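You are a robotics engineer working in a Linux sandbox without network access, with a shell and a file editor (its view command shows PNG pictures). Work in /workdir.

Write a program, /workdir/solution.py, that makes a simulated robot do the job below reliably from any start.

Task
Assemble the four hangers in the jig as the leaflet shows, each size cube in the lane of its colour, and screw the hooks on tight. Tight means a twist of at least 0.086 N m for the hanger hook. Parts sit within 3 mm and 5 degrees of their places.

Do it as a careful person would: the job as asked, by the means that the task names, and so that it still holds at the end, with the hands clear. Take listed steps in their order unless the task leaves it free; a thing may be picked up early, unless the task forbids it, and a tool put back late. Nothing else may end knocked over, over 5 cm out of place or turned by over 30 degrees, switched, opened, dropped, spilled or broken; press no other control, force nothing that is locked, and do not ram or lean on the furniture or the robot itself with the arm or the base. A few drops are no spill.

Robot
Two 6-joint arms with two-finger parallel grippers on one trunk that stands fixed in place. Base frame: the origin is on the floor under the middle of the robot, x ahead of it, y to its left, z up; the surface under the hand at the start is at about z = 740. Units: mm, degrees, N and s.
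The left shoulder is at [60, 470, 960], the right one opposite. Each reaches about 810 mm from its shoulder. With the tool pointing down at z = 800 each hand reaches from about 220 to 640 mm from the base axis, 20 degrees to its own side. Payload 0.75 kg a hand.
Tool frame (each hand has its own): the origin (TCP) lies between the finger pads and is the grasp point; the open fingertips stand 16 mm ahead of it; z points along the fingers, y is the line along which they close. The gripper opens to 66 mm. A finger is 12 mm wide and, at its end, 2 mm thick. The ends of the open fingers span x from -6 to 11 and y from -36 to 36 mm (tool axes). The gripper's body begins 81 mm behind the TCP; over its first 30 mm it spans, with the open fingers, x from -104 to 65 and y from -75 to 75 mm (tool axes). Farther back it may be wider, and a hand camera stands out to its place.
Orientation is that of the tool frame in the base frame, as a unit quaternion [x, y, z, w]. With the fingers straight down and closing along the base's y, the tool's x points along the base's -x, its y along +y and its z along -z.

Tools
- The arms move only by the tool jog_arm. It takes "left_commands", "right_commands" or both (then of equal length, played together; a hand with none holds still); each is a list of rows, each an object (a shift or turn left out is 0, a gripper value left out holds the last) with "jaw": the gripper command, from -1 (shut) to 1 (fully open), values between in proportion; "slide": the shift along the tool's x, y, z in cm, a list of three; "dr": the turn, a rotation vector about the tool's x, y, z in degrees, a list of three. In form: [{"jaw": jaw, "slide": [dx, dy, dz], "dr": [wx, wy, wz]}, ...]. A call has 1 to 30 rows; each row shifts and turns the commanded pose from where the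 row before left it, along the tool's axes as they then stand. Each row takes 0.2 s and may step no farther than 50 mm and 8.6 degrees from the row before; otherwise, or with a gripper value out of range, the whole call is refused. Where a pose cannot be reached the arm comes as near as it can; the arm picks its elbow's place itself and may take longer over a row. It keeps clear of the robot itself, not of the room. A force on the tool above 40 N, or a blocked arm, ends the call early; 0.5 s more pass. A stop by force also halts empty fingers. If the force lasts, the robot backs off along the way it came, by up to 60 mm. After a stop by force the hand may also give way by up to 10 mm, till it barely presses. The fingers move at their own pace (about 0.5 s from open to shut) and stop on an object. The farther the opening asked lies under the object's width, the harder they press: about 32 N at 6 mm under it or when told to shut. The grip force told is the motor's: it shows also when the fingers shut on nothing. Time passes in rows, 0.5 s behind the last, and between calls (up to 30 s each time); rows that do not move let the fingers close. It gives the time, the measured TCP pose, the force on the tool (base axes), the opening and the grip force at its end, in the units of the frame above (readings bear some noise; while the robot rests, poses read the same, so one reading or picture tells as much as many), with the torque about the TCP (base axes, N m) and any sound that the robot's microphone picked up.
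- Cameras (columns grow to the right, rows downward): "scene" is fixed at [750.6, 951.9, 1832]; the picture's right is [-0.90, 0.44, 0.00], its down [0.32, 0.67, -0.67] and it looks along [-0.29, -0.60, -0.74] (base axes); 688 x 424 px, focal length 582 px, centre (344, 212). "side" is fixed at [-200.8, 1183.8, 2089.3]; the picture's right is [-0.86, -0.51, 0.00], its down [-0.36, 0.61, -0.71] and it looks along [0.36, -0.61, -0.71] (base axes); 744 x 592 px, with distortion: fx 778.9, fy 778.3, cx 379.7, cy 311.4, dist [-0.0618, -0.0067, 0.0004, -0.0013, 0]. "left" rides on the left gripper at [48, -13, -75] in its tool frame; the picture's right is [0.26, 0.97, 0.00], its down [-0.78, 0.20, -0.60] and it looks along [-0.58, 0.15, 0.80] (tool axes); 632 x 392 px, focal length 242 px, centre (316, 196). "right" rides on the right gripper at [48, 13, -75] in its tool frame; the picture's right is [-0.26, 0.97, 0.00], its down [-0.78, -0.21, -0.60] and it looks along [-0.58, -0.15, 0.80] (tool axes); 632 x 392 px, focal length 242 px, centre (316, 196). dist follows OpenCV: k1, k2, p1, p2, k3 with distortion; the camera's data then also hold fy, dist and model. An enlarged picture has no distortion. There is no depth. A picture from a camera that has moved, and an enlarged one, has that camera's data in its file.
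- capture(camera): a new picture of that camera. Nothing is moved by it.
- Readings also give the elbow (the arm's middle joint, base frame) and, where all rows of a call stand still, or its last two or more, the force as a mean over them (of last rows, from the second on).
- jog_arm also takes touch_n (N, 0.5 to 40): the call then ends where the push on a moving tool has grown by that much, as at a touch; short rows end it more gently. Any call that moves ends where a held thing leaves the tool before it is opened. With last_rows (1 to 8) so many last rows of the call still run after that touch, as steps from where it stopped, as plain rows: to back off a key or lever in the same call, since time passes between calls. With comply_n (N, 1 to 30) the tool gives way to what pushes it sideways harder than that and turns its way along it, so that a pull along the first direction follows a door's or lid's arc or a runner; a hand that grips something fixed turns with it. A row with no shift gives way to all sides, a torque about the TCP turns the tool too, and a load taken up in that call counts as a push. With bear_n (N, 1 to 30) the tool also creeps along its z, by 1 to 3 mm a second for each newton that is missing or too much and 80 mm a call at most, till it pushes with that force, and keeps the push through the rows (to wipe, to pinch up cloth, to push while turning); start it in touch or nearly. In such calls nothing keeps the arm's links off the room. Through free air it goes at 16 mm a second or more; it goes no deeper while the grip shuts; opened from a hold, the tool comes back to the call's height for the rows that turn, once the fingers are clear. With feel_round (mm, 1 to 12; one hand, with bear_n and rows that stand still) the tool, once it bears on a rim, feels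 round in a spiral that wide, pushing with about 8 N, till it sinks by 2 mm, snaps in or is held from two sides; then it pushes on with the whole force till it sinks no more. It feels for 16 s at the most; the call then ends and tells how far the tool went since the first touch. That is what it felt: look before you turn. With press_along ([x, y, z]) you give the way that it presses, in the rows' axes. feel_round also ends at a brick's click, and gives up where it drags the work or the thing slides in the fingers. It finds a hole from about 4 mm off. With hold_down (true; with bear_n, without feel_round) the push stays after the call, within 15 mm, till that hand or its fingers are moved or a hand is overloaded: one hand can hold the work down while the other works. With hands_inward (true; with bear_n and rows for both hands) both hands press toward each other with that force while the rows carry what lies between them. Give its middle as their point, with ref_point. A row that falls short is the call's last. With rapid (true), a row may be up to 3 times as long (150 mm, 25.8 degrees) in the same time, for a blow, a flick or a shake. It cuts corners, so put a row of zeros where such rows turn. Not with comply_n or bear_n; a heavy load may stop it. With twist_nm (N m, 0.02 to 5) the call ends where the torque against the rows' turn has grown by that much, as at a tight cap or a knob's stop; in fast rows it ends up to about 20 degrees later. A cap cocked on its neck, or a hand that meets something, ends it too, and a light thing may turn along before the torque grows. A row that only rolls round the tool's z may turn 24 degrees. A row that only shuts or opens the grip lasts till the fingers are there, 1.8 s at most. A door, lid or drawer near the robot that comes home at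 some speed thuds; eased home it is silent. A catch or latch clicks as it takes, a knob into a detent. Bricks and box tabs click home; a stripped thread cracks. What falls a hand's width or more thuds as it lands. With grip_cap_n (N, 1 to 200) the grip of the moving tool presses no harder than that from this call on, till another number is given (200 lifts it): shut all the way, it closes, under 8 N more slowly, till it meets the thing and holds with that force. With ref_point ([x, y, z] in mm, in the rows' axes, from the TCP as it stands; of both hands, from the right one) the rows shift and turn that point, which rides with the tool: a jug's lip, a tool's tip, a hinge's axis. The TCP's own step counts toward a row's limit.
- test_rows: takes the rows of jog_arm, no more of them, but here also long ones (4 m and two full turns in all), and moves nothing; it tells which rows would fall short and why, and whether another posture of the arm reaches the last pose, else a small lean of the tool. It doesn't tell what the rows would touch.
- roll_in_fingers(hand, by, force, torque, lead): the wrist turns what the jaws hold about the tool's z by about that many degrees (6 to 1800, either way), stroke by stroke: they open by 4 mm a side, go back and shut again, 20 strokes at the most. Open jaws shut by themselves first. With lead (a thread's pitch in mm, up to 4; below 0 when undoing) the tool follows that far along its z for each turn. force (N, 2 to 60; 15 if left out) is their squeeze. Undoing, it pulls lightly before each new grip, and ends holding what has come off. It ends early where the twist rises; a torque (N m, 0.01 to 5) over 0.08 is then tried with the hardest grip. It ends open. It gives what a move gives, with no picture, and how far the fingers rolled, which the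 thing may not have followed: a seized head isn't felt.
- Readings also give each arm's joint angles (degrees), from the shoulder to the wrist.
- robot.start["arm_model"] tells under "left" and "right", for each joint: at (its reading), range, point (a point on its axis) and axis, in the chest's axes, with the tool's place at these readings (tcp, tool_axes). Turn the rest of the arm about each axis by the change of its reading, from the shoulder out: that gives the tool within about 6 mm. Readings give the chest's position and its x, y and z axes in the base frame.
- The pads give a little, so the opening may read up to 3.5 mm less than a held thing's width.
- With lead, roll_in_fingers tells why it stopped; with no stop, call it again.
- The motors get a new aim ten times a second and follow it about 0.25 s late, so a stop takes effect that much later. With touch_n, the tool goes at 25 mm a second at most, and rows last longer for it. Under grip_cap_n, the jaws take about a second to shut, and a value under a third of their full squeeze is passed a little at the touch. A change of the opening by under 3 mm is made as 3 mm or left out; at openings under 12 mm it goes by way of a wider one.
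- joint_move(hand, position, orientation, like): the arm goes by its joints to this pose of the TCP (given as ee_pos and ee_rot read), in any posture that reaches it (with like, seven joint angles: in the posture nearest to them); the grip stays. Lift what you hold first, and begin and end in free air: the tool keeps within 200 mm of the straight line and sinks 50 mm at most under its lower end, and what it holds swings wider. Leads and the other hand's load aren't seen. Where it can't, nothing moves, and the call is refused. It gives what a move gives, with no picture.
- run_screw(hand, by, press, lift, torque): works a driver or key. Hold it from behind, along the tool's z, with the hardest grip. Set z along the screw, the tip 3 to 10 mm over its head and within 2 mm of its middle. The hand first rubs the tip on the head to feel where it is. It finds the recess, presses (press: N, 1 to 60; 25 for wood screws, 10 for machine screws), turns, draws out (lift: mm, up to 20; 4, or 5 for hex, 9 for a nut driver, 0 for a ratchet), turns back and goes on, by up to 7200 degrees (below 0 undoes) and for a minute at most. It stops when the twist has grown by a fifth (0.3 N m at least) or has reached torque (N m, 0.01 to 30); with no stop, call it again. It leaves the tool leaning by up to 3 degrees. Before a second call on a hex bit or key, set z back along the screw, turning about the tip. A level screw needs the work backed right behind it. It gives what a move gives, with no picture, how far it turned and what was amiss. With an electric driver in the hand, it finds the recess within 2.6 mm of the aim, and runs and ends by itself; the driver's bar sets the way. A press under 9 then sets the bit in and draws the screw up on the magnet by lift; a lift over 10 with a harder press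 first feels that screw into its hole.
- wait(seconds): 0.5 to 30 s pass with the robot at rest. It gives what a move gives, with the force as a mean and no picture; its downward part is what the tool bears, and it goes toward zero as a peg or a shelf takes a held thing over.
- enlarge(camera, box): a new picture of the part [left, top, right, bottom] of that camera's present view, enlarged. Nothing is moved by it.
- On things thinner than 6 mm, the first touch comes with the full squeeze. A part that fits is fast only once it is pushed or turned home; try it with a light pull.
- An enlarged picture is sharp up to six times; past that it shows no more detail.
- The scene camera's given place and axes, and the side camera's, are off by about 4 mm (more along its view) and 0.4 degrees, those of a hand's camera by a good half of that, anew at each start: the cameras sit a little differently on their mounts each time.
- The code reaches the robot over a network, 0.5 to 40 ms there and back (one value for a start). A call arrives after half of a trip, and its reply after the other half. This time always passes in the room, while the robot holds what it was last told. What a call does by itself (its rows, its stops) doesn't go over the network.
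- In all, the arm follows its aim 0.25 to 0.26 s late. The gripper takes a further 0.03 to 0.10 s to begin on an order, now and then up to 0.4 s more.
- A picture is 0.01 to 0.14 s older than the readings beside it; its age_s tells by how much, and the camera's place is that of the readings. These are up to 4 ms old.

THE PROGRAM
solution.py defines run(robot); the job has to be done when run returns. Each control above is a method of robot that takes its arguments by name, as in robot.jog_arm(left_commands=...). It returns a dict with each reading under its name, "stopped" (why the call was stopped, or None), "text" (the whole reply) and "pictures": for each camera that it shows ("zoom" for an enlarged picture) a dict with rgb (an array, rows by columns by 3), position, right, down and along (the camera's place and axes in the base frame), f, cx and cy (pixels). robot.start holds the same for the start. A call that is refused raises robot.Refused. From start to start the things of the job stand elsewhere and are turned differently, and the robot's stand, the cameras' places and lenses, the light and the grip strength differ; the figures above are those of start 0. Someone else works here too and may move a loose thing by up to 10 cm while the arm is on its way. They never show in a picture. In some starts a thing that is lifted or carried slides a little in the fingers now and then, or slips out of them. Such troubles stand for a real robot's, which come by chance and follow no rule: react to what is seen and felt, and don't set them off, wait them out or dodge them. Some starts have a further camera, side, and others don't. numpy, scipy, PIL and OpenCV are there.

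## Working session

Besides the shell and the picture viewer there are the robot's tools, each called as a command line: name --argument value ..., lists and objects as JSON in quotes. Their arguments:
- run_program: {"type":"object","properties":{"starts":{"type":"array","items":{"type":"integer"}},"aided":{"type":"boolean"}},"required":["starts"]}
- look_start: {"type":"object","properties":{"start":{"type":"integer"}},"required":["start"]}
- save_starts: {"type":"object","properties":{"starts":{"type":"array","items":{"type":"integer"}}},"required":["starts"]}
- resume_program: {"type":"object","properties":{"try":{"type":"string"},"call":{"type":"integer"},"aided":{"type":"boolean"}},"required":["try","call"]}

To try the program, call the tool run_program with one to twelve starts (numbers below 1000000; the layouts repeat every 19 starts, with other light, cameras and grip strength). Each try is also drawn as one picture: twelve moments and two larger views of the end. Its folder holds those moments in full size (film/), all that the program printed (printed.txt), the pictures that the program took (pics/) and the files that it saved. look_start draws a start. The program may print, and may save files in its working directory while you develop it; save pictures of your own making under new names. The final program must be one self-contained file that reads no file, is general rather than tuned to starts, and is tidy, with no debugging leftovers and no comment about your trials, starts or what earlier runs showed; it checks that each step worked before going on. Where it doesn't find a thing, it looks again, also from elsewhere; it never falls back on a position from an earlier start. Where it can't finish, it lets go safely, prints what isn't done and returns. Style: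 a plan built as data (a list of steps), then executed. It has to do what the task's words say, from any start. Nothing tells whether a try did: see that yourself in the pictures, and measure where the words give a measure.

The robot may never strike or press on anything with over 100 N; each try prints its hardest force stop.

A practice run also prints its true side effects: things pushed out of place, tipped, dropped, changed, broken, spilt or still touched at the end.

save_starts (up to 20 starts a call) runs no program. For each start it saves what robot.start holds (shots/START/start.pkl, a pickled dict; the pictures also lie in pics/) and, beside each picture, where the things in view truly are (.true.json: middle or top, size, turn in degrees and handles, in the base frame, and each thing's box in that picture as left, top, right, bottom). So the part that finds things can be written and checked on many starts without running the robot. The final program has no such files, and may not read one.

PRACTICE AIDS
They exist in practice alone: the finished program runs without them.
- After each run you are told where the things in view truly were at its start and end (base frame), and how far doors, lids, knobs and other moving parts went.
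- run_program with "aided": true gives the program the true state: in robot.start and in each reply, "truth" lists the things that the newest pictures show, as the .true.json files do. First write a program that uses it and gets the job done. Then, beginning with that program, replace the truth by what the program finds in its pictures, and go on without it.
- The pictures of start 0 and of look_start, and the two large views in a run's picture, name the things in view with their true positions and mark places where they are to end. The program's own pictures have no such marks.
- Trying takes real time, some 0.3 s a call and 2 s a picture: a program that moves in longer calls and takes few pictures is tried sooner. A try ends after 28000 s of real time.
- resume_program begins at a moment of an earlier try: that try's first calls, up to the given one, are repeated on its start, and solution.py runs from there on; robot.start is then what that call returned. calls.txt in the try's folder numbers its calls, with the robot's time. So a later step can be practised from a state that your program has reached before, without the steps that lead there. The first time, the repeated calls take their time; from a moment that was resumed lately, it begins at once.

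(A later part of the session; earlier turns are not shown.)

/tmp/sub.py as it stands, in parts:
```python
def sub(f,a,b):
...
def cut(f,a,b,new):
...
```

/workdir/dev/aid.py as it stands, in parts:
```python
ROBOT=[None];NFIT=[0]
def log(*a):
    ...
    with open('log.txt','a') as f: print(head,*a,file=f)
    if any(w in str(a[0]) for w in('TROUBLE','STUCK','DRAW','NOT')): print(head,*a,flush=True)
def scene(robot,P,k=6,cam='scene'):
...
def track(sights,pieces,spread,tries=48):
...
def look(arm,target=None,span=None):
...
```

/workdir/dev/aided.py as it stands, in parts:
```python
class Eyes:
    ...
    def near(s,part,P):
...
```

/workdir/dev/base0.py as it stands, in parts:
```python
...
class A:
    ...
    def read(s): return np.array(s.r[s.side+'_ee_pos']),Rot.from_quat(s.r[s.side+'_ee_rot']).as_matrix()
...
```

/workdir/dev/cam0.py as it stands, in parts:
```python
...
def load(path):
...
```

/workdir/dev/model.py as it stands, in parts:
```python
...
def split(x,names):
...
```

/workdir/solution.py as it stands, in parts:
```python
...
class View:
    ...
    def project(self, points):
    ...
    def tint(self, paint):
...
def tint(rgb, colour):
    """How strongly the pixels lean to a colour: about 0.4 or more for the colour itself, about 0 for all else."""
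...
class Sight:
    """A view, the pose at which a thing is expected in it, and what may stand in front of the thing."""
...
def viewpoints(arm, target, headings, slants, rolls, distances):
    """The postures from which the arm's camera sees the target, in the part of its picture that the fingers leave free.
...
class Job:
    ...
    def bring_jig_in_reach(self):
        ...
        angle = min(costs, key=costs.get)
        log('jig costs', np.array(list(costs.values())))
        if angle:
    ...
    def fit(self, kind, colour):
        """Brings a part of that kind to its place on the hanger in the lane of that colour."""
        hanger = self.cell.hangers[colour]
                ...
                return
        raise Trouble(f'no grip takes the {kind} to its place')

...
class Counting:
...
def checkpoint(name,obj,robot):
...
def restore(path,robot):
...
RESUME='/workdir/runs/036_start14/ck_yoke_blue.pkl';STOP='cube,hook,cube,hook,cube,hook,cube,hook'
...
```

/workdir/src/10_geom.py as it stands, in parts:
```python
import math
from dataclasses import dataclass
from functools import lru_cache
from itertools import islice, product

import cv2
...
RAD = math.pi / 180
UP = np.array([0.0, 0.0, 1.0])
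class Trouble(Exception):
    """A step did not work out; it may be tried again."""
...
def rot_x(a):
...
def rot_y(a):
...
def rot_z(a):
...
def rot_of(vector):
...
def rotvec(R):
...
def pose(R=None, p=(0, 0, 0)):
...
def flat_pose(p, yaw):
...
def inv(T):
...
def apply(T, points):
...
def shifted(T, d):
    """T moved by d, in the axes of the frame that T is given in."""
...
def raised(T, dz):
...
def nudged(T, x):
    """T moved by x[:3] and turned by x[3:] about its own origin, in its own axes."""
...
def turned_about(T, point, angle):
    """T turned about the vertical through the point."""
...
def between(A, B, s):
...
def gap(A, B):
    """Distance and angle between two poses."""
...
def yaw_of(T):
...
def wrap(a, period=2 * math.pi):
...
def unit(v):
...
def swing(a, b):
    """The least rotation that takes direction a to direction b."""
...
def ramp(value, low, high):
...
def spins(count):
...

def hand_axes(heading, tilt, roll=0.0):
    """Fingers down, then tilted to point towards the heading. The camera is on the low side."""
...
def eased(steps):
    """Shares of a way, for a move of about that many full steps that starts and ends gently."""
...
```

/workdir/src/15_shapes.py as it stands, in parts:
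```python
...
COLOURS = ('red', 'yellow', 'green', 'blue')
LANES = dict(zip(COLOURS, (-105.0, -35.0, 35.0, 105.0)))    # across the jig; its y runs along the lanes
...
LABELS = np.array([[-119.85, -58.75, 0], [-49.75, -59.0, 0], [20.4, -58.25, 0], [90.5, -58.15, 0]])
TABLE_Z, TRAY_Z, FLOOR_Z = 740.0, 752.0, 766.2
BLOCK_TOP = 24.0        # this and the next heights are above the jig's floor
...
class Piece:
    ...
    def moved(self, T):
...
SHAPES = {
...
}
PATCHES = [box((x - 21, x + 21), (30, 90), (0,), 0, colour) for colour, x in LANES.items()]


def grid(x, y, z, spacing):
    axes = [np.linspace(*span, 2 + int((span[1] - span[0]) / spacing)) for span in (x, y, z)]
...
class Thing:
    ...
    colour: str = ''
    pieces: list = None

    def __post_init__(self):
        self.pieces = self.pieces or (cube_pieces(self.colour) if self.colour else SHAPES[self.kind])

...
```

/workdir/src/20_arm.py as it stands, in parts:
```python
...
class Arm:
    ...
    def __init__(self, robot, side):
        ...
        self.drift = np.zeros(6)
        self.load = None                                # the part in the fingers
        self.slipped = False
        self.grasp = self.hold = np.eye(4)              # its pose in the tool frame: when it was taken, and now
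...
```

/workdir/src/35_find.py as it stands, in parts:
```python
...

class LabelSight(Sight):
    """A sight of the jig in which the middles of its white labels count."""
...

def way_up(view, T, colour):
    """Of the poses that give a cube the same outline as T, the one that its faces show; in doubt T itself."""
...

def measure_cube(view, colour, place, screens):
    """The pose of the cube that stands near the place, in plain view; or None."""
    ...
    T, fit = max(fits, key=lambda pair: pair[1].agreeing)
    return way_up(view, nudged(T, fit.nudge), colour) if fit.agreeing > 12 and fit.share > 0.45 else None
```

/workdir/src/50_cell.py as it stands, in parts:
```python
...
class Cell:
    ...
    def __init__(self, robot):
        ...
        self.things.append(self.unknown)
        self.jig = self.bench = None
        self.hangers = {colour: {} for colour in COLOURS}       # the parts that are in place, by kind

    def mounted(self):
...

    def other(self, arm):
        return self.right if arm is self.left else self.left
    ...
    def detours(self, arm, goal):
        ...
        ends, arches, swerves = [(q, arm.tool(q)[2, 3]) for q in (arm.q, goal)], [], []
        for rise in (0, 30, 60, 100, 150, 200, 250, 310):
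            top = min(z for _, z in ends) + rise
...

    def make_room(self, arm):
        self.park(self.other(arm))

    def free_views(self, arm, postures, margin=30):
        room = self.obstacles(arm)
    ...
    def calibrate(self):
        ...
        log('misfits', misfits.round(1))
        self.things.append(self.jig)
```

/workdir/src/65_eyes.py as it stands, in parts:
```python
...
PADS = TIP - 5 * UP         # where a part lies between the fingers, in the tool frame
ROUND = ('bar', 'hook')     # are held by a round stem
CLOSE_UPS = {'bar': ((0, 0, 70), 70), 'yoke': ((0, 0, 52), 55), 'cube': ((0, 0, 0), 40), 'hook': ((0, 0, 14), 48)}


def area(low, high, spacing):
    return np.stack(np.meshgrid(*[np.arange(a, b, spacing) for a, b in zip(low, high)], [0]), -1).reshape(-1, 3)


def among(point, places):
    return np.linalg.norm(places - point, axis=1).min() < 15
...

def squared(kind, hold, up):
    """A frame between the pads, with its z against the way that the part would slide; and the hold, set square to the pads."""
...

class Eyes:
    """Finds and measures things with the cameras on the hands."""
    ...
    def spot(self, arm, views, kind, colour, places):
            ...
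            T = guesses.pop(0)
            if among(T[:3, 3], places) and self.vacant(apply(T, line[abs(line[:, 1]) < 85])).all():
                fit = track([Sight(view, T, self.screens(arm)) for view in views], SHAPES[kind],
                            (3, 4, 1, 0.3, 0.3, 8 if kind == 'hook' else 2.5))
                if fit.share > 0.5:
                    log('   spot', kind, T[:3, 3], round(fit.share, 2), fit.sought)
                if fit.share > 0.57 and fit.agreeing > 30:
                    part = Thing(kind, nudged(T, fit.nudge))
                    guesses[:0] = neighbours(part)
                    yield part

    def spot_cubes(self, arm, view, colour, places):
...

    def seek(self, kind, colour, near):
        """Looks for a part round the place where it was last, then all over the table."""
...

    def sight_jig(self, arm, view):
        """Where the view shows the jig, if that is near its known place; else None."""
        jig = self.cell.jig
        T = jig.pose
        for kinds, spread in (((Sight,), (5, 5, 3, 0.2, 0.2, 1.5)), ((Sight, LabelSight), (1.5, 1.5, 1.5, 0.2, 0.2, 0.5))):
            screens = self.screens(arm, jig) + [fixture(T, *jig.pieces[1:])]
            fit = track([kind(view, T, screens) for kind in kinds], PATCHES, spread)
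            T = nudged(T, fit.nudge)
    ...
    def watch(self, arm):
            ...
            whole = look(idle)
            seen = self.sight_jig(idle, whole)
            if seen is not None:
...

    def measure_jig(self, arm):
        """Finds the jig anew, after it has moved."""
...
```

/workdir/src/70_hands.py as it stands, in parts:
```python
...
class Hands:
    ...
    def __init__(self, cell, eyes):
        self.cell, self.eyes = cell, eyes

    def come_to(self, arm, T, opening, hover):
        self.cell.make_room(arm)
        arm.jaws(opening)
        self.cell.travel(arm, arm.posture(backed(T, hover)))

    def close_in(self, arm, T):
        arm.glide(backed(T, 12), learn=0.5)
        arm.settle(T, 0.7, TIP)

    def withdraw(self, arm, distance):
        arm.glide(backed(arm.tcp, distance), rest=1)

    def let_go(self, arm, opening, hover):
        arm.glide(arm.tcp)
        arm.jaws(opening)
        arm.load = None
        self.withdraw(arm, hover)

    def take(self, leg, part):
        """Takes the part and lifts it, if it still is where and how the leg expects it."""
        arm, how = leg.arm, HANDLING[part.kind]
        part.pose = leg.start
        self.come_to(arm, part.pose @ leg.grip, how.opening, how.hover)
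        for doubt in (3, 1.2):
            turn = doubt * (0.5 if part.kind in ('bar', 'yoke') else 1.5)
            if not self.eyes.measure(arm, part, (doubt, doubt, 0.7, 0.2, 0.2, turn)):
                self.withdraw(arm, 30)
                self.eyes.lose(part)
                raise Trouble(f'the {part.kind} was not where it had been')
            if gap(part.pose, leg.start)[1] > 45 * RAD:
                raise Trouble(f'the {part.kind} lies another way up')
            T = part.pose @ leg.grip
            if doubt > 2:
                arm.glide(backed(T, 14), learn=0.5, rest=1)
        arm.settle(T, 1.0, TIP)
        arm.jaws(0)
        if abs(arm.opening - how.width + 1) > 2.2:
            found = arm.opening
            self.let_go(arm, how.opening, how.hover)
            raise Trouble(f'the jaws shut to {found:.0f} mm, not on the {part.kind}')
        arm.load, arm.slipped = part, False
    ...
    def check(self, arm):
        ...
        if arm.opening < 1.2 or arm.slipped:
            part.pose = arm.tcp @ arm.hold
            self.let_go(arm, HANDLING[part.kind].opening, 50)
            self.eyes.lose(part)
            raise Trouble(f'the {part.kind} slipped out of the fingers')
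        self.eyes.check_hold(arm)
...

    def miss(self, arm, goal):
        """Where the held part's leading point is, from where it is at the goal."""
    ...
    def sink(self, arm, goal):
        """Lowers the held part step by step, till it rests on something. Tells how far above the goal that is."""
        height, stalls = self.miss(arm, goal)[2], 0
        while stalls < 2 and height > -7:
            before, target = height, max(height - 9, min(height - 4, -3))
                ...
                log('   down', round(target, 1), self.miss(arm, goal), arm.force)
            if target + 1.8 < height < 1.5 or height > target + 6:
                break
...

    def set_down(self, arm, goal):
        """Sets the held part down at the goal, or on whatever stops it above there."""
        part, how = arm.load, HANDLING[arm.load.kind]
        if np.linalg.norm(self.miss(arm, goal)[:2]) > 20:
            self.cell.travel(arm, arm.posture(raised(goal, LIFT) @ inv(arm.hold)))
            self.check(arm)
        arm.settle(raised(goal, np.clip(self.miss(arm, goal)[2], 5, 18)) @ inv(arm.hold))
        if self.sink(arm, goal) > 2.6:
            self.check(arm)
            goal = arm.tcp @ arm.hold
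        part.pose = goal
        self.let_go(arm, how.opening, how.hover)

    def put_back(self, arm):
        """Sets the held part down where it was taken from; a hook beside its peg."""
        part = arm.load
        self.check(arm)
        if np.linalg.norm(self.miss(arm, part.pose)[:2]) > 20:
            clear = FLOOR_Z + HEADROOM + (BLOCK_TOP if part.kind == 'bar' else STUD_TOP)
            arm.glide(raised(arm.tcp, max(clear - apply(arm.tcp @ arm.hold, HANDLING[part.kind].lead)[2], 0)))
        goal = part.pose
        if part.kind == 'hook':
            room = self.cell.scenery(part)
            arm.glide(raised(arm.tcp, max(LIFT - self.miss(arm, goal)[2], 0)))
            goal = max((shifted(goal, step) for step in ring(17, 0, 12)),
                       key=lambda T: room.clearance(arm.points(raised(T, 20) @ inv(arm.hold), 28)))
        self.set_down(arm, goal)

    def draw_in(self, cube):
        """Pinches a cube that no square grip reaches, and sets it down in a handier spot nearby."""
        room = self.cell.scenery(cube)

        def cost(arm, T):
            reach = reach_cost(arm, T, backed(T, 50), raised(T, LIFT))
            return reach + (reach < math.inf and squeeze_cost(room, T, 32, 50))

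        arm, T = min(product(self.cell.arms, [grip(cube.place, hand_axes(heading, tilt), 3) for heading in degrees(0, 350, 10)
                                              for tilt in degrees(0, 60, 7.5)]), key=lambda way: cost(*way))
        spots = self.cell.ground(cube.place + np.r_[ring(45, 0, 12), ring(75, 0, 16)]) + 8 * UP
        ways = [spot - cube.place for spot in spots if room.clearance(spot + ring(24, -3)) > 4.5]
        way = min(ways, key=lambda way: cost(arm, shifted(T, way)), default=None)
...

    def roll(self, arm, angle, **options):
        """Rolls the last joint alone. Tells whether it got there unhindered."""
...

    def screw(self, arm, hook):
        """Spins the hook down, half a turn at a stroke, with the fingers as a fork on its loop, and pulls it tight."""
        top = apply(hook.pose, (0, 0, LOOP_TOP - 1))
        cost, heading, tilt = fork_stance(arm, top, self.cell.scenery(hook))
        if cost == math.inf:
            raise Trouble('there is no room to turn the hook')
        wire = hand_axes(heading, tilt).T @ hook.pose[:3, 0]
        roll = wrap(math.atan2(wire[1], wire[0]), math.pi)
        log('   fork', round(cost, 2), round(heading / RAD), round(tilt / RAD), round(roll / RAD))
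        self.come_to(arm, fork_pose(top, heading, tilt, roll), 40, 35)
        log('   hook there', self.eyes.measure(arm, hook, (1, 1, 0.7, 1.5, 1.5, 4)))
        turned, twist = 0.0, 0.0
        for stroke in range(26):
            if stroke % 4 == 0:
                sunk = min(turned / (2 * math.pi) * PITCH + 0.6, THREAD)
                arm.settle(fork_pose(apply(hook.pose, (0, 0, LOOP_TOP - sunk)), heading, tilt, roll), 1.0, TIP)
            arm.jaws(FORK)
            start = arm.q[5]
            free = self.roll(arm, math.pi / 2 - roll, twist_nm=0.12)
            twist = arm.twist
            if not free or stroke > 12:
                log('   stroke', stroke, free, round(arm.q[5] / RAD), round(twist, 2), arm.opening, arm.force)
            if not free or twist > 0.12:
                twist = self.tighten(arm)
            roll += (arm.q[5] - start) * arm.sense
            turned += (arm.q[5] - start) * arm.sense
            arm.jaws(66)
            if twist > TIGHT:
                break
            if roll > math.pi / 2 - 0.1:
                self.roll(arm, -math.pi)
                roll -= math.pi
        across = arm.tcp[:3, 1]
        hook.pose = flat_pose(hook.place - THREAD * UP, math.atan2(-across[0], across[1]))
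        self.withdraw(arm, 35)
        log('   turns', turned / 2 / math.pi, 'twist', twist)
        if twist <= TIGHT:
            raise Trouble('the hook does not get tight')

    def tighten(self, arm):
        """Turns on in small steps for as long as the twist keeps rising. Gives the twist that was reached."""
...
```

```bash
cd /workdir && cp -r src old/v4_src && cat > src/60_plan.py <<'EOF'


# ---------------------------------------------------------------- choosing grips

TIP = np.array([2.5, 0.0, 16.0])        # the middle of the fingertips, in the tool frame
STEEPEST = 63 * RAD
LIFT, HEADROOM = 25.0, 17.0             # straight up out of a rack; above a stud before coming down


def astride(point, R, depth):
    """The tool pose with these axes at which the fingertips reach that far beyond the point."""
    return pose(R, point + depth * R[:, 2] - R @ TIP)


def backed(T, distance):
    """The hand drawn back between its pads' planes, halfway between its own axis and straight up."""
    return shifted(T, distance * unit(UP - T[2, 1] * T[:3, 1] - T[:3, 2]))


@dataclass(eq=False)
class Grip:
    """A way to hold a part."""
    pose: np.ndarray        # of the tool, in the part's frame
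    width: float            # between the pads
    opening: int            # of the jaws, on the way in and out
    cost: float = 0.0
    stem: bool = False      # the pads lie on a round stem along the part's z
    fine: bool = True       # sure enough for fitting the part


@dataclass
class Handling:
    """How a kind of part is taken and set down."""
    grips: list
    alike: list             # turns that leave the part as it was
    hover: float            # from how far the hand comes in
    entry: float            # how far above its place the part meets the stud or slot
    lead: tuple             # the point of the part that meets it
    play: float             # how far off that may be
    slide: float            # how far the part may slide in the fingers and still be carried
    skew: float             # by how many degrees it may seem turned when it is in place


HANDLING = {
    'bar': Handling([Grip(astride((0, 0, 72), hand_axes(h, t), 8), 5, 24, 0.6 * math.sin(h) ** 2, True)
                     for h in degrees(0, 170, 10) for t in degrees(0, 60, 7.5)],
                    spins(2), 50, BLOCK_TOP, (0, 0, 0), 1.0, 16, 5),
    'yoke': Handling([Grip(astride((0, -y, z), hand_axes(90 * RAD, t), 9), 14, 32, (y - 15) ** 2 / 2000)
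                      for y, z in ((15, 47), (30, 43), (45, 36), (60, 30)) for t in degrees(-30, 60, 5)],
                     spins(2), 50, STUD_TOP - BAR_TOP - 34, (0, 0, 34), 0.9, 9, 5),
    'cube': Handling([Grip(astride((0, 0, 0), hand_axes(0, t), 3.5), 16, 27) for t in degrees(-175, 180, 5)]
                     + [Grip(astride((0, 0, 0), rot_x(side * 90 * RAD) @ hand_axes(0, t), 3.5), 16, 27)
                        for side in (-1, 1) for t in degrees(0, 80, 10)],
                     spins(4), 50, STUD_TOP - YOKE_TOP, (0, 0, -8), 0.9, 5, 6),
    'hook': Handling([Grip(astride((0, 0, 9), hand_axes(h, t), 4), 13, 28, 0, True)
                      for h in (0, math.pi) for t in degrees(-30, 55, 5)]
                     + [Grip(astride((0, 0, 8), hand_axes(h, t), 2.5), 13, 28, 1.5, True)
                        for h in degrees(90, 270, 180) for t in degrees(35, 60, 5)],
                     spins(1), 85, STUD_TOP - CUBE_TOP, (0, 0, 0), 1.0, 6, 18),
}


def pinches(part):
    """Where and along which line a part can be pinched, in its own frame; how thick it is there, and what that costs."""
    X, Y = np.eye(3)[:2]
    if part.kind == 'cube':
        return [((0, 0, 0), part.pose[:3, :3].T @ rot_z(a) @ Y, 18, 0) for a in degrees(0, 165, 15)]
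    if part.kind == 'hook':
        return ([((0, 0, 8), rot_z(a) @ Y, 13, 0) for a in degrees(0, 150, 30)]
                + [(p, line, 3.7, 2) for p, way in zip(*skeleton(HOOK_WIRE[2:], 12)) for line in (Y, np.cross(way, Y))])
    if part.kind == 'bar':
        return ([((0, y, 6), line, width, abs(y) / 60) for y in (-85, -55, -25, 25, 55, 85) for line, width in ((X, 14), (UP, 12))]
                + [((0, 0, 45), line, 5, 1.5) for line in (X, Y)])
    middles = [np.c_[np.zeros(5), side * YOKE[1:6, 0], YOKE[1:6, 1:].mean(1)] for side in (-1, 1)]
    return [((a + b) / 2, line, width, abs(b[1]) / 60) for row in middles for a, b in zip(row, row[1:])
            for line, width in ((X, 14), (unit(np.cross(b - a, X)), 23))]


def rough_grips(part, room):
    """Grips that suit the way the part lies, only for bringing it somewhere better."""
    own, grips = Obstacles([part]), []
    for point, line, width, cost in pinches(part):
        across, opening = part.pose[:3, :3] @ line, round(width + 15)
        down = unit(across[2] * across - UP)
        for side, tilt in product((-1, 1), degrees(-60, 60, 15)) if abs(across[2]) < 0.75 else ():
            R = rot_of(tilt * across) @ np.c_[np.cross(side * across, down), side * across, down]
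            for depth in (7, 5, 3.5, 2):
                T = astride(apply(part.pose, point), R, depth)
                points = apply(T, hand_points(opening))
                if own.clearance(points, 2) > 1.5 and room.clearance(points, 1) > 0.3:
                    grips.append(Grip(inv(part.pose) @ T, width, opening, cost + 2 / depth, fine=False))
                    break
    return grips


def reach_cost(arm, T, *near):
    """What it costs the arm to bring the tool to T, and from there to some poses nearby."""
    tilt = math.acos(np.clip(-T[2, 2], -1, 1))
    postures = []
    for X in (T, *near):
        q = arm.joints(X) if tilt < STEEPEST else None
        if q is None or postures and abs(q - postures[0]).max() > 45 * RAD:
            return math.inf
        postures.append(q)
    return 1.5 * max(map(arm.strain, postures)) + 0.4 * (tilt / STEEPEST) ** 2


def squeeze_cost(room, T, opening, hover):
    """What it costs to bring the open hand in to T past the obstacles. The fingertips may brush the ground."""
    points = apply(T, hand_points(opening))
    fingers, body = points[:-len(HAND_BODY)], points[-len(HAND_BODY):]
    body_room = room.clearance(body, 20)
    if body_room < 6 or room.clearance(fingers + 1.3 * UP, 2) < 1.5:
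        return math.inf
    way = [room.clearance(fingers + 5 * UP, 7)] + [room.clearance(apply(backed(T, share * hover), hand_points(opening)), 7)
                                                   for share in (0.3, 0.6)]
    return math.inf if min(way) < 1.5 else 2 * (1 - body_room / 20) ** 2 + 3 * (1 - min(way) / 7) ** 2


def grip_cost(arm, grip, poses, rise, hover, room=None, like=None):
    """The least cost of the grip with the part at one of the poses, and that pose. Turning away from like costs extra."""
    best, costs = (math.inf, None), []
    for P in poses:
        T = P @ grip.pose
        costs.append(grip.cost / 2 + reach_cost(arm, T, backed(T, hover), raised(T, rise)) if T[2, 2] < 0 else math.inf)
        if like is not None and costs[-1] < math.inf:
            costs[-1] += 0.5 * max(gap(P, like)[1] - math.pi / 2, 0)
    for cost, k in sorted(zip(costs, range(len(poses)))):
        if room and cost < best[0]:
            cost += squeeze_cost(room, poses[k] @ grip.pose, grip.opening, hover)
        if cost < best[0]:
            best = cost, poses[k]
    return best


def clashes(holds):
    """For each pair of an arm and a grip with each other one: zero if both can hold the part at once, else infinity."""
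    points = np.array([apply(grip.pose, np.concatenate([hand_points(40)[::6] - back * UP for back in (0, 40)])) for _, grip in holds])
    boxes = [box(*spans) for spans in HAND_BOXES] + [box((-12, 14), (-30, 30), (-15, 16)), box((-28, 28), (-55, 55), (-80, -15))]
    rooms = {grip: Obstacles([fixture(grip.pose, *boxes)]) for _, grip in holds}
    apart = {grip: room.distances(points.reshape(-1, 3)).reshape(len(holds), -1).min(1) > 12 for grip, room in rooms.items()}
    free = np.array([apart[grip] & [arm is not other for other, _ in holds] for arm, grip in holds])
    return np.where(free & free.T, 0, math.inf)


@dataclass
class Leg:
    """One carry: an arm takes the part, lying at start, with a grip, lifts it by rise and leaves it at goal."""
    arm: Arm
    grip: Grip
    start: np.ndarray
    rise: float
    goal: np.ndarray
    end: str                # 'place', 'slot', 'ground', or 'air' for the other hand to take it
    cost: float             # of the whole way, later legs included


def first_leg(cell, part, goals, stops=()):
    """The first leg of the cheapest way to one of the goals, by way of stops (pose and end) where the grip may change."""
    how, room, rise = HANDLING[part.kind], cell.scenery(part), cell.way_out(part)
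    givers = [arm for arm in cell.arms if arm.load is part]
    crowd = cell.obstacles(cell.other(givers[0]), part) if givers else room

    def at_start(arm, grip):
        poses = [part.pose @ A for A in how.alike] if grip.fine else [part.pose]
        return grip_cost(arm, grip, poses * (arm not in givers), rise * (not givers), how.hover, crowd)

    rough = [hold for hold in product(cell.arms, rough_grips(part, crowd))] if stops and not givers else []
    starts = {hold: at_start(*hold) for hold in [*product(cell.arms, how.grips), *rough]}
    rough = sorted((hold for hold in rough if starts[hold][0] < math.inf), key=lambda hold: starts[hold][0])[:120]
    holds = [*product(cell.arms, how.grips), *rough]

    def station(poses, end):
        headroom = {'place': how.entry, 'slot': how.entry, 'ground': LIFT, 'air': -HEADROOM}[end] + HEADROOM
        found = [grip_cost(arm, grip, poses * (grip.fine or end in ('ground', 'air')), headroom, how.hover, room, starts[arm, grip][1])
                 for arm, grip in holds]
        return np.array([cost for cost, _ in found]), [(T, end) for _, T in found]

    to_go, targets = station(goals, 'place')
    stations = [station([T] if end == 'air' else [T @ A for A in how.alike], end) for T, end in stops]
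    clash = clashes(holds) if any(end == 'air' for _, end in stops) else None
    for _ in range(3):
        for costs, ends in stations:
            onward = costs + to_go
            via = costs + 1.5 + ((clash + onward).min(1) if ends[0][1] == 'air' else onward.min())
            targets = [new if better else old for new, old, better in zip(ends, targets, via < to_go)]
            to_go = np.minimum(via, to_go)
    totals = to_go + 1.5 + [starts[hold][0] for hold in holds]
    best = int(np.argmin(totals))
    return Leg(*holds[best], starts[holds[best]][1], rise, *targets[best], totals[best]) if totals[best] < math.inf else None


def resting_places(cell, part):
    """Poses on free, level ground: for each way to turn the part, some that both arms reach and one handy for each arm."""
    upright = degrees(0, 359 / len(HANDLING[part.kind].alike), 15 if part.kind == 'cube' else 45)
    rolls = {'cube': (90,), 'hook': (-94.6, 94.6)}.get(part.kind, ()) * bool(part.pose[2, 2] < 0.8)
    turns = [rot_z(a) for a in upright] + [rot_z(a) @ rot_x(roll * RAD) for roll in rolls for a in degrees(0, 330, 30)]
    spots = cell.ground(apply(cell.bench.pose, [(x, y, 0) for x in (-238, -185, -145, -50, 30) for y in range(-420, 100, 40)]))
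    shared = sorted(spots, key=lambda p: max(np.linalg.norm(p - arm.shoulder) for arm in cell.arms) + 0.5 * abs(p[0] - 380))
    handy = [sorted(spots, key=lambda p: np.linalg.norm(p[:2] - (440, arm.shoulder[1] / 2))) for arm in cell.arms]
    room = cell.scenery(part)

    def free(R, spots):
        shape = part_points(part.kind) @ R.T
        for spot in spots:
            T = pose(R, spot - shape[:, 2].min() * UP)
            halo = (T[:3, 3] + shape[:, None] + ring(8, 0, 4)).reshape(-1, 3)
            if (np.ptp(cell.ground(halo)[:, 2]) == 0 and apply(inv(cell.bench.pose), halo)[:, 0].min() > -258
                    and room.clearance(halo + 5 * UP, 5) > 4.5):
                yield T

    return [T for R in turns for T in [*islice(free(R, shared), 0, 5, 2), *(T for row in handy for T in islice(free(R, row), 1))]]


def meeting_places():
    """Poses above the jig at which a bar or a yoke can go from hand to hand."""
    turns = [(yaw, roll) for yaw in (60, 90, 120) for roll in (-55, -35, 0, 35, 55)] + [(0, 0), (0, 35), (0, -35)]
    return [pose(rot_z(yaw * RAD) @ rot_y(roll * RAD), (400, 0, 910)) @ A for yaw, roll in turns for A in spins(2)]


def fork_pose(top, heading, tilt, roll):
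    """The hand astride the top of a hook's loop, which lies on the axis of the last joint."""
    R = hand_axes(heading, tilt, roll)
    return pose(R, top - 5 * R[:, 2])


def fork_stance(arm, top, room=None):
    """Cost, heading and tilt of the best stance from which the hand can roll a hook through half a turn."""
    best = (math.inf, 0, 0)
    for tilt, turn in product(degrees(0, 45, 5), degrees(-45, 45, 15)):
        heading = arm.bearing(top) + turn
        poses = [fork_pose(top, heading, tilt, roll) for roll in degrees(-90, 120, 30)]
        cost = max(reach_cost(arm, T, backed(T, 35)) for T in poses[::len(poses) - 1])
        if room and cost < best[0]:
            free = min(room.clearance(arm.points(T, 66), 20) for T in poses)
            cost += math.inf if free < 5 else 2 * (1 - free / 20) ** 2
        best = min(best, (cost, heading, tilt))
    return best


def far_lane_cost(arm, jig):
    """What the hardest lane costs the arm that sets the yokes and the hooks, with the jig at this pose."""
    lane = max((jig @ pose(p=(x, 0, 0)) for x in LANES.values()), key=lambda T: np.linalg.norm(T[:3, 3] - arm.shoulder))

    def least(kind, height, count, rise):
        how, poses = HANDLING[kind], [raised(lane, height) @ A for A in spins(count)]
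        return min(grip_cost(arm, grip, poses, rise, how.hover)[0] for grip in how.grips)

    return (least('yoke', BAR_TOP, 2, 60) + least('hook', CUBE_TOP, 24, 25)
            + fork_stance(arm, apply(lane, (0, 0, CUBE_TOP + LOOP_TOP)))[0])
EOF
grep -h -B1 -A0 "^\[\(bar\|yoke\|cube\|hook\)_[a-z]* call" runs/036_*/log.txt | grep measure | sed 's/  */ /g;s/\[ /[/g' | python3 -c "
import sys,re,numpy as np,collections
D=collections.defaultdict(list)
for l in sys.stdin:
    k=l.split('measure ')[1].split()[0];v=list(map(float,re.findall(r'-?\d+\.?\d*(?:e-?\d+)?',l.split('measure ')[1])));D[k].append(v)
np.set_printoptions(precision=2,suppress=True)
for k,v in D.items():
    v=np.array(v);print(k,len(v),'max',abs(v[:,:6]).max(0),'share min',np.sort(v[:,6])[:3],'sought',v[:,7].min())
"; grep -c "NOT THERE" runs/036_*/log.txt
```

```text
bar 24 max [4.62 2.5  4.29 1.71 3.11 1.37] share min [0.67 0.68 0.7 ] sought 291.0
yoke 24 max [3.8  8.85 9.47 2.3  3.22 0.93] share min [0.62 0.63 0.63] sought 410.0
cube 18 max [2.01 0.85 3.61 0.92 1.03 0.62] share min [0.77 0.78 0.78] sought 139.0
hook 14 max [3.1  2.1  1.76 0.63 0.86 1.45] share min [0.59 0.68 0.68] sought 389.0
runs/036_start1/log.txt:0
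runs/036_start11/log.txt:0
runs/036_start12/log.txt:0
runs/036_start14/log.txt:0
runs/036_start15/log.txt:0
runs/036_start4/log.txt:0
```

```bash
cd /workdir && cat > /tmp/e1.py <<'EOF'
exec(open('/tmp/sub.py').read())
# shapes
sub('src/15_shapes.py',"""    pieces: list = None

    def __post""","""    pieces: list = None
    astray: bool = False        # it has fallen or been moved, and may lie anyhow

    def __post""")
sub('src/15_shapes.py',"""PATCHES = [box((x - 21, x + 21), (30, 90), (0,), 0, colour) for colour, x in LANES.items()]
""","""PATCHES = [box((x - 21, x + 21), (30, 90), (0,), 0, colour) for colour, x in LANES.items()]
STICKERS = [box((x - 7, x + 7), (y - 11, y + 11), (0,), 0, 'label') for x, y, _ in LABELS]
TRAY = [box((-212, 103), (y, y + 63), (TABLE_Z, TRAY_Z), 0, 'tray') for y in range(-744, 138, 63)] + SHAPES['bench'][4:8]
""")
# arm
sub('src/20_arm.py',"""        self.load = None                                # the part in the fingers
""","""        self.load = self.grip = None                    # the part in the fingers, and how it was meant to be held
        self.source = None                              # the pose from which it was lifted, unless it was handed over
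""")
# cell
sub('src/50_cell.py',"for rise in (0, 30, 60, 100, 150, 200, 250, 310):","for rise in (0, 20, 40, 60, 80, 100, 125, 150, 200, 250, 310):")
sub('src/50_cell.py',"""    def make_room(self, arm):
        self.park(self.other(arm))
""","""    def make_room(self, arm):
        if not self.other(arm).load:
            self.park(self.other(arm))
""")
sub('src/50_cell.py',"""    def other(self, arm):""","""    def way_out(self, part):
        \"\"\"How far the part has to go straight up to be clear of everything.\"\"\"
        room, points = self.scenery(part), apply(part.pose, part_points(part.kind))
        return next((rise for rise in range(25, 100, 6) if room.clearance(points + rise * UP, 8) > 7), 100)

    def buried(self, part):
        \"\"\"Whether another part lies over this one.\"\"\"
        room, points = self.scenery(part), apply(part.pose, part_points(part.kind))
        return min(room.clearance(points + rise * UP, 1) for rise in range(8, 40, 6)) < -3.5

    def loose(self):
        return [thing for thing in self.things if thing.kind in HANDLING and thing not in self.mounted()]

    def backdrop(self):
        \"\"\"All that is known to be in the pictures, with the paint of the tray and of the jig's floor.\"\"\"
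        return ([thing for thing in self.things if thing.kind not in ('fixture', 'bench')]
                + [fixture(self.bench.pose, *TRAY), fixture(self.jig.pose, *PATCHES, *STICKERS)])

    def other(self, arm):""")
sub('src/60_plan.py',"""LIFT, HEADROOM = 25.0, 17.0             # straight up out of a rack; above a stud before coming down""","""LIFT, HEADROOM = 25.0, 17.0             # off the ground; above a stud before coming down""")
# find
sub('src/35_find.py','''class LabelSight(Sight):''','''def match_jig(view, T):
    """Of the poses round T, the one at which the jig's patches show best, whatever stands on them."""
    spots, scores = area((-120, -120), (121, 121), 4), []
    turns = [T @ pose(rot_z(angle)) for angle in degrees(-30, 30, 3)]
    for turned in turns:
        total = 0
        for colour, (aside, along) in product(COLOURS, product((-27, -16, 16, 27), (24, 36, 60, 84, 96))):
            pixels = np.clip(view.project(spots + apply(turned, (LANES[colour] + aside, along, 0))), 0, view.size - 1).astype(int)
            inside = abs(aside) < 21 and 30 < along < 90
            total = total + ramp(view.tint(colour)[pixels[:, 1], pixels[:, 0]], 0.1, 0.3) * (1 if inside else -0.7)
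        scores.append(total)
    turn, spot = divmod(int(np.argmax(scores)), len(spots))
    return shifted(turns[turn], spots[spot])


class LabelSight(Sight):''')
sub('src/10_geom.py','''def hand_axes(''','''def area(low, high, spacing):
    return np.stack(np.meshgrid(*[np.arange(a, b, spacing) for a, b in zip(low, high)], [0]), -1).reshape(-1, 3)


def hand_axes(''')
cut('src/35_find.py','def way_up(','def measure_cube','''def way_up(views, T, colour):
    """Of the poses that give a cube the same outline as T, the one that its faces show; in doubt T itself."""
    ways = [np.eye(4), pose(rot_x(math.pi))] + [A @ pose(rot_x(90 * RAD)) for A in spins(4)]
    return T @ max(ways, key=lambda A: sum(face_score(view, T @ A, colour) for view in views) + 0.06 * (A is ways[0]))


''')
sub('src/35_find.py',"return way_up(view, nudged(T, fit.nudge), colour) if","return way_up([view], nudged(T, fit.nudge), colour) if")
# eyes
E='src/65_eyes.py'
sub(E,"""ROUND = ('bar', 'hook')     # are held by a round stem
""","")
cut(E,'def area(','def among','')
cut(E,'def squared(','class Eyes','''def squared(grip, hold, up):
    """A frame between the pads, with its z against the way that the part would slide; and the hold, set square to the pads."""
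    if grip.stem:
        up = unit(hold[:3, 2] * (1, 0, 1))
        turn = swing(hold[:3, 2], up)
    else:
        turn = swing(hold[:3, :3] @ grip.pose[:3, 1], np.array([0.0, 1.0, 0.0]))
    return pose(rot_y(math.atan2(up[0], up[2])), PADS), pose(turn, PADS - turn @ PADS) @ hold


def solid(part):
    """The pieces of a part that show whichever way up it is."""
    return part.pieces[:1] if part.kind == 'cube' else part.pieces


def look_alikes(kind, T):
    """The pose, and those that are easily mistaken for it."""
    return [T @ A for A in spins(2 if kind == 'hook' else 1)]


def refit(part, starts, stands, spread):
    """The best fit of the part to some views, each with its screens, from any of the starts; and the pose that it gives.

    The spread is in level axes through the part's origin."""
    found = []
    for T in starts:
        level = flat_pose(T[:3, 3], 0)
        fit = track([Sight(view, level, screens) for view, screens in stands], [piece.moved(inv(level) @ T) for piece in solid(part)], spread)
        found.append((fit, nudged(level, fit.nudge) @ inv(level) @ T))
    return max(found, key=lambda pair: pair[0].agreeing - 0.4 * pair[0].sought)


''')
sub(E,"""            if among(T[:3, 3], places) and self.vacant(apply(T, line[abs(line[:, 1]) < 85])).all():
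                fit = track([Sight(view, T, self.screens(arm)) for view in views], SHAPES[kind],
                            (3, 4, 1, 0.3, 0.3, 8 if kind == 'hook' else 2.5))
                if fit.share > 0.5:
                    log('   spot', kind, T[:3, 3], round(fit.share, 2), fit.sought)
                if fit.share > 0.57 and fit.agreeing > 30:
                    part = Thing(kind, nudged(T, fit.nudge))
                    guesses[:0] = neighbours(part)
                    yield part
""","""            if among(T[:3, 3], places) and self.vacant(apply(T, line[abs(line[:, 1]) < 85])).all():
                part = Thing(kind, T)
                fit, part.pose = refit(part, look_alikes(kind, T), [(view, self.screens(arm)) for view in views],
                                       (3, 4, 1, 0.3, 0.3, 8 if kind == 'hook' else 2.5))
                if fit.share > 0.5:
                    log('   spot', kind, T[:3, 3], round(fit.share, 2), fit.sought)
                if fit.share > 0.57 and fit.agreeing > 30:
                    guesses[:0] = neighbours(part)
                    yield part
""")
cut(E,'    def seek(','    def sight_jig','''    def examine(self, part):
        """Looks closely at what may be a part that lies anyhow, and corrects its pose. Tells whether it is that part."""
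        cell, points = self.cell, apply(part.pose, np.concatenate(list(cores(part.kind, part.colour).values())))
        middle, span = points.mean(0), 1.1 * np.linalg.norm(np.ptp(points, axis=0)) + 28
        options = {arm: list(viewpoints(arm, middle, (-50, -25, 0, 25, 50), (0, 20, 40), (-50, 0, 50), (190, 250))) for arm in cell.arms}
        arm = max(cell.arms, key=lambda arm: len(options[arm]))
        cell.make_room(arm)
        arm.jaws(66)
        clear = [q for q in cell.free_views(arm, options[arm]) if Obstacles([part]).clearance(arm.bulk(q)) > 35]
        stands = [(look(arm, middle, span), self.screens(arm)) for _ in self.tour(arm, clear, points, 3)]
        if len(stands) < 2:
            return False
        starts = look_alikes(part.kind, part.pose)
        if part.kind == 'cube':
            starts += [flat_pose(part.place, yaw) for yaw in degrees(0, 60, 30)]
        for doubt in (3, 1):
            turn = doubt * {'cube': 3, 'hook': 2}.get(part.kind, 1.3)
            fit, part.pose = refit(part, starts, stands, (doubt, doubt, doubt, turn, turn, turn))
            starts = [part.pose]
        log('   examine', part.kind, part.place, part.pose[:3, 2], round(fit.share, 2), fit.sought)
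        if part.kind == 'cube':
            part.pose = way_up([view for view, _ in stands], part.pose, part.colour)
            log('     faces', [round(face_score(view, part.pose, part.colour), 2) for view, _ in stands], part.pose[:3, 2])
        return fit.share > 0.55 and fit.agreeing > 40

    def find_stray(self, views, kind, colour, low, high):
        """Looks for an unknown part of that kind in the views of a patch of the table. Tells whether it has been found."""
        cell, rated = self.cell, []
        known = cell.backdrop()
        for T in islice(stray_poses(views, known, kind, colour, np.r_[low - 60, TABLE_Z], np.r_[high + 60, 900]), 5):
            part, turn = Thing(kind, T, colour, astray=True), 3 if kind in ('bar', 'yoke') else 6
            fit, part.pose = refit(part, [T], [(view, known) for view in views], (3, 3, 3, turn, turn, turn))
            log('   stray', kind, part.place, round(fit.share, 2), fit.sought)
            rated += [(fit.agreeing - 0.4 * fit.sought, part)] * (fit.share > 0.4)
        for _, part in sorted(rated, key=lambda pair: -pair[0])[:3]:
            if self.examine(part):
                cell.things.append(part)
                return True
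        return False

    def gone(self, views):
        """Forgets the loose parts that the views should show but do not, and gives their kinds and colours."""
        missed = []
        for part in self.cell.loose():
            screens = [thing for thing in self.cell.backdrop() if thing is not part]
            fit, _ = refit(part, [part.pose], [(view, screens) for view in views], (1.5, 1.5, 1, 1, 1, 1))
            if fit.sought > 80:
                log('   still there', part.kind, round(fit.share, 2), fit.sought)
            if fit.sought > 80 and fit.share < 0.42:
                self.cell.things.remove(part)
                missed.append((part.kind, part.colour))
        return missed

    def seek(self, kind, colour, near):
        """Looks for a part round the place where it was last, then in the jig, then all over the table."""
        cell, views, wanted = self.cell, [], [(kind, colour)]
        arms = sorted(cell.arms, key=lambda arm: np.linalg.norm(arm.shoulder - near))
        patches = [(arms[0], near[:2] - 130, near[:2] + 130, 6), (arms[0], near[:2] - 220, near[:2] + 220, 7)]
        patches += [(arm, cell.jig.place[:2] - 140, cell.jig.place[:2] + 140, 5) for arm in arms]
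        patches += [(arm, *np.sort([(215, a), (740, b)] * np.array([1, np.sign(arm.shoulder[1])]), axis=0), 6)
                    for arm in arms for a, b in ((-60, 260), (240, 595))]
        for arm, low, high, count in patches:
            low, high = np.clip([low, high], (215, -600), (760, 600))
            fresh = list(self.scout(arm, low, high, count))
            wanted += self.gone(fresh) if fresh and not views else []
            views += fresh
            wanted = [sort for sort in wanted if not (fresh and self.find_stray(views[-10:], *sort, low, high))]
            if (kind, colour) not in wanted:
                return
        raise Trouble(f'the {kind} is not to be seen')

    def lose(self, part):
        """Forgets a part that is not where it was, and looks for it."""
        self.cell.things.remove(part)
        self.seek(part.kind, part.colour, part.place)

    def measure(self, arm, part, spread):
        """Corrects the pose of a part that lies still, from where the arm is. Tells whether the part is there."""
        views, screens = self.pictures(arm, part.kind, part.pose), self.screens(arm, part)
        fit, T = refit(part, look_alikes(part.kind, part.pose), [(view, screens) for view in views], spread)
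        log('   measure', part.kind, fit.nudge[:3], fit.nudge[3:] / RAD, round(fit.share, 2), fit.sought, 'FLIP' * (gap(T, part.pose)[1] > 2))
        if fit.share < (0.36 if part.kind == 'cube' else 0.5) or fit.agreeing < 15:
            return False
        part.pose = way_up(views, T, part.colour) if part.kind == 'cube' else T
        return True

    def check_hold(self, arm):
        """Measures how the part lies in the fingers: as it was taken, or slid down by more or less."""
        part, grip = arm.load, arm.grip
        views, screens = self.pictures(arm, part.kind, arm.tcp @ arm.hold), self.screens(arm, part)

        def trial(hold, drop, across, down, turn):
            frame, hold = squared(grip, hold, arm.tcp[2, :3])
            local = raised(inv(frame) @ hold, -drop)
            spread = np.array([across, 0.45, down, 0.5, turn, 4 if grip.stem else 0.5]) + (not grip.fine) * np.array([1, 0.5, 1, 3, 2, 4])
            fit = track([Sight(view, arm.tcp @ frame, screens) for view in views], [piece.moved(local) for piece in part.pieces], spread)
            return fit, nudged(frame, fit.nudge) @ local

        still = trial(arm.grasp, 0, 0.7, 0.7, 0.7)
        slides = [trial(arm.grasp, *guess) for guess in ((4, 1, 3, 3), (11, 1.5, 3.5, 5), (19, 2, 3.5, 7))]
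        if gap(arm.grasp, arm.hold)[0] > 3:
            slides.append(trial(arm.hold, 0, 1.5, 2, 3))
        slid = max(slides, key=lambda pair: pair[0].score)
        fit, hold = slid if slid[0].score > still[0].score + 0.08 else still
        log('   hold', part.kind, (inv(arm.grasp) @ hold)[:3, 3], rotvec((inv(arm.grasp) @ hold)[:3, :3]) / RAD, round(still[0].share, 2), round(slid[0].share, 2), fit.sought, arm.opening, 'SLID' * (fit is slid[0]))
        if fit.share > 0.42:
            arm.hold = hold

''')
sub(E,'''    def sight_jig(self, arm, view):
        """Where the view shows the jig, if that is near its known place; else None."""
        jig = self.cell.jig
        T = jig.pose
        for kinds, spread in (((Sight,), (5, 5, 3, 0.2, 0.2, 1.5)), ((Sight, LabelSight), (1.5, 1.5, 1.5, 0.2, 0.2, 0.5))):
            screens = self.screens(arm, jig) + [fixture(T, *jig.pieces[1:])]
''','''    def sight_jig(self, arm, view, T):
        """Where the view shows the jig, if that is near T; else None."""
        jig, mounted = self.cell.jig, self.cell.mounted()
        for kinds, spread in (((Sight,), (5, 5, 3, 0.2, 0.2, 1.5)), ((Sight, LabelSight), (1.5, 1.5, 1.5, 0.2, 0.2, 0.5))):
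            screens = self.screens(arm, jig, *mounted) + [fixture(T, *jig.pieces[1:])]
            screens += [Thing(part.kind, T @ inv(jig.pose) @ part.pose) for part in mounted]
''')
sub(E,"seen = self.sight_jig(idle, whole)","seen = self.sight_jig(idle, whole, jig.pose)")
cut(E,'    def measure_jig(',None,'''    def measure_jig(self):
        """Finds the jig anew, in case it has moved: two views have to agree."""
        cell, jig, found = self.cell, self.cell.jig, []
        for arm in sorted(cell.arms, key=lambda arm: np.linalg.norm(arm.shoulder - jig.place)):
            middle = apply(jig.pose, (0, 40, 0))[:2]
            for view in self.scout(arm, middle - 125, middle + 125, 5):
                T = self.sight_jig(arm, view, match_jig(view, jig.pose))
                for other in found if T is not None else ():
                    if gap(T, other)[0] < 6:
                        cell.move_jig(between(T, other, 0.5))
                        log('   jig', jig.place, yaw_of(jig.pose) / RAD)
                        return
                found += [T] * (T is not None)
        raise Trouble('the jig is not to be seen')
''')
# hands
H='src/70_hands.py'
cut(H,'    def come_to(','    def miss(','''    def come_to(self, arm, T, opening, hover):
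        self.cell.make_room(arm)
        arm.jaws(opening)
        self.cell.travel(arm, arm.posture(backed(T, hover)))

    def withdraw(self, arm, distance):
        """Draws the hand back that far, or as far as the arm reaches."""
        ends = [backed(arm.tcp, share * distance) for share in (1, 0.7, 0.4, 0)]
        arm.glide(next((T for T in ends if arm.joints(T, arm.range) is not None), arm.tcp), rest=1)

    def let_go(self, arm):
        part = arm.load
        arm.glide(arm.tcp)
        arm.jaws(arm.grip.opening)
        arm.load = None
        self.withdraw(arm, HANDLING[part.kind].hover)

    def approach(self, leg, part):
        """Brings the open hand astride the part, if that still is where and how the leg expects it. Gives the pose aimed at."""
        arm, grip, giver = leg.arm, leg.grip, self.cell.other(leg.arm)
        part.pose = leg.start
        self.come_to(arm, part.pose @ grip.pose, grip.opening, HANDLING[part.kind].hover)
        for doubt in (3, 1.2):
            turn = doubt * (0.5 if part.kind in ('bar', 'yoke') else 1.5)
            height, lean = (doubt, turn) if giver.load else (1, turn / 2) if part.astray else (0.7, 0.2)
            if not self.eyes.measure(arm, part, (doubt, doubt, height, lean, lean, turn)):
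                self.withdraw(arm, 30)
                if not giver.load:
                    self.eyes.lose(part)
                raise Trouble(f'the {part.kind} was not where it had been')
            if gap(part.pose, leg.start)[1] > 45 * RAD:
                self.withdraw(arm, 30)
                raise Trouble(f'the {part.kind} lies another way round')
            T = part.pose @ grip.pose
            if doubt > 2:
                arm.glide(backed(T, 14), learn=0.5, rest=1)
        arm.settle(T, 1.0, TIP)
        return T

    def take(self, leg, part):
        """Takes the part: from the other hand, or from where it lies, and then it is lifted."""
        arm, grip, giver = leg.arm, leg.grip, self.cell.other(leg.arm)
        T = self.approach(leg, part)
        arm.jaws(0)
        found = arm.opening
        if found < 1.2 or abs(found - grip.width + 1) > (2.2 if grip.fine else 4.5):
            arm.jaws(grip.opening)
            self.withdraw(arm, HANDLING[part.kind].hover)
            if not giver.load:
                self.eyes.lose(part)
            raise Trouble(f'the jaws shut to {found:.0f} mm, not on the {part.kind}')
        arm.load, arm.grip, arm.source, arm.slipped = part, grip, None if giver.load else part.pose, False
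        arm.grasp = arm.hold = shifted(inv(grip.pose), arm.tcp[:3, :3].T @ (T[:3, 3] - arm.tcp[:3, 3]) * (1, 0, 1))
        if giver.load:
            self.let_go(giver)
            self.cell.park(giver)
        else:
            arm.glide(raised(arm.tcp, leg.rise), rest=1)
        if self.check(arm) > HANDLING[part.kind].slide or grip.fine and arm.opening < grip.width - 3.2:
            raise Trouble(f'the {part.kind} has slid in the fingers')

    def check(self, arm):
        """Makes sure of the held part. Tells how far it has slid in the fingers."""
        part = arm.load
        if arm.opening < 1.2 or arm.slipped:
            part.pose = arm.tcp @ arm.hold
            self.let_go(arm)
            self.eyes.lose(part)
            raise Trouble(f'the {part.kind} slipped out of the fingers')
        self.eyes.check_hold(arm)
        return math.dist(apply(inv(arm.grasp), PADS), apply(inv(arm.hold), PADS))

''')
sub(H,"""            if target + 1.8 < height < 1.5 or height > target + 6:""","""            if target + 1.8 < height < 1.5 or height > target + 6 or height < 1.5 and arm.force[2] > free + 8:""")
sub(H,"height, stalls = self.miss(arm, goal)[2], 0\n","height, stalls, free = self.miss(arm, goal)[2], 0, max(arm.force[2], 0)\n")
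sub(H,"""                part.pose = arm.tcp @ arm.hold
                self.let_go(arm, how.opening, how.hover)
                return
            self.lift_clear""","""                part.pose = goal
                self.let_go(arm)
                return
            self.lift_clear""")
cut(H,'    def set_down(','    def roll(','''    def set_down(self, arm, goal):
        """Sets the held part down at the goal, or on whatever stops it above there."""
        part = arm.load
        if np.linalg.norm(self.miss(arm, goal)[:2]) > 20 or gap(arm.tcp @ arm.hold, goal)[1] > 30 * RAD:
            self.cell.travel(arm, arm.posture(raised(goal, LIFT + HEADROOM) @ inv(arm.hold)))
            self.check(arm)
        arm.settle(raised(goal, np.clip(self.miss(arm, goal)[2], 5, 18)) @ inv(arm.hold))
        if self.sink(arm, goal) > 2.6:
            self.check(arm)
            goal = arm.tcp @ arm.hold
        part.pose = goal
        self.let_go(arm)

    def hold_out(self, arm, goal):
        """Holds the part out for the other hand."""
        self.cell.travel(arm, arm.posture(goal @ arm.grip.pose))
        self.check(arm)
        arm.load.pose = arm.tcp @ arm.hold

    def put_back(self, arm):
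        """Sets the held part down where it was taken from, or else on free ground; a hook never on its peg."""
        part, cell = arm.load, self.cell
        cell.make_room(arm)
        arm.play([{}])
        self.check(arm)
        part.pose = arm.tcp @ arm.hold
        back = arm.source is not None and (part.kind != 'hook' or part.astray)
        if back and np.linalg.norm(part.place[:2] - arm.source[:2, 3]) < 20:
            return self.set_down(arm, arm.source)
        if cell.scenery(part).clearance(apply(part.pose, part_points(part.kind)), 8) < 7:
            arm.glide(raised(arm.tcp, cell.way_out(part)))
        held, room = Grip(inv(arm.hold), arm.grip.width, arm.grip.opening), cell.scenery(part)
        for goals in ([arm.source] * back, [T @ A for T in resting_places(cell, part) for A in HANDLING[part.kind].alike]):
            goal = grip_cost(arm, held, goals, LIFT + HEADROOM, HANDLING[part.kind].hover, room, part.pose)[1]
            if goal is not None:
                part.astray |= goal is not arm.source
                return self.set_down(arm, goal)
        part.astray = True
        self.set_down(arm, raised(part.pose, TRAY_Z - apply(part.pose, part_points(part.kind))[:, 2].min()))

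    def swing_jig(self, arm, pivot, angle):
        """Slides the jig round a pivot, holding it by the end that is nearer to the arm."""
        jig = self.cell.jig
        end = np.sign(apply(inv(jig.pose), arm.shoulder)[1])
        goal, room = turned_about(jig.pose, pivot, angle), self.cell.scenery(jig)

        def cost(G):
            return abs(G[0, 3]) / 100 + sum(reach_cost(arm, T @ G, backed(T @ G, 50)) + squeeze_cost(room, T @ G, 46, 50)
                                            for T in (jig.pose, goal))

        T = jig.pose @ min((astride((x, 119 * end, 16), hand_axes(heading, tilt), 4) for x in (-70, 0, 70)
                            for heading in (0, math.pi) for tilt in degrees(0, 40, 10)), key=cost)
        self.come_to(arm, T, 46, 50)
        arm.glide(backed(T, 12), learn=0.5)
        arm.settle(T, 0.7, TIP)
        arm.jaws(0)
        log('   jig grip', arm.opening)
        start = arm.tcp
        try:
            arm.follow([arm.posture(turned_about(start, pivot, share * angle)) for share in eased(12)], rest=2)
            self.cell.move_jig(arm.tcp @ inv(start) @ jig.pose)
        finally:
            arm.glide(arm.tcp)
            arm.jaws(46)
            self.withdraw(arm, 50)

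''')
cut(H,'    def screw(','    def tighten','''    def screw(self, arm, hook):
        """Spins the hook down, half a turn at a stroke, with the fingers as a fork on its loop, and pulls it tight.

        Tells whether the hook was there."""
        top = apply(hook.pose, (0, 0, LOOP_TOP - 1))
        cost, heading, tilt = fork_stance(arm, top, self.cell.scenery(hook))
        if cost == math.inf:
            raise Trouble('there is no room to turn the hook')

        def roll_at_wire():
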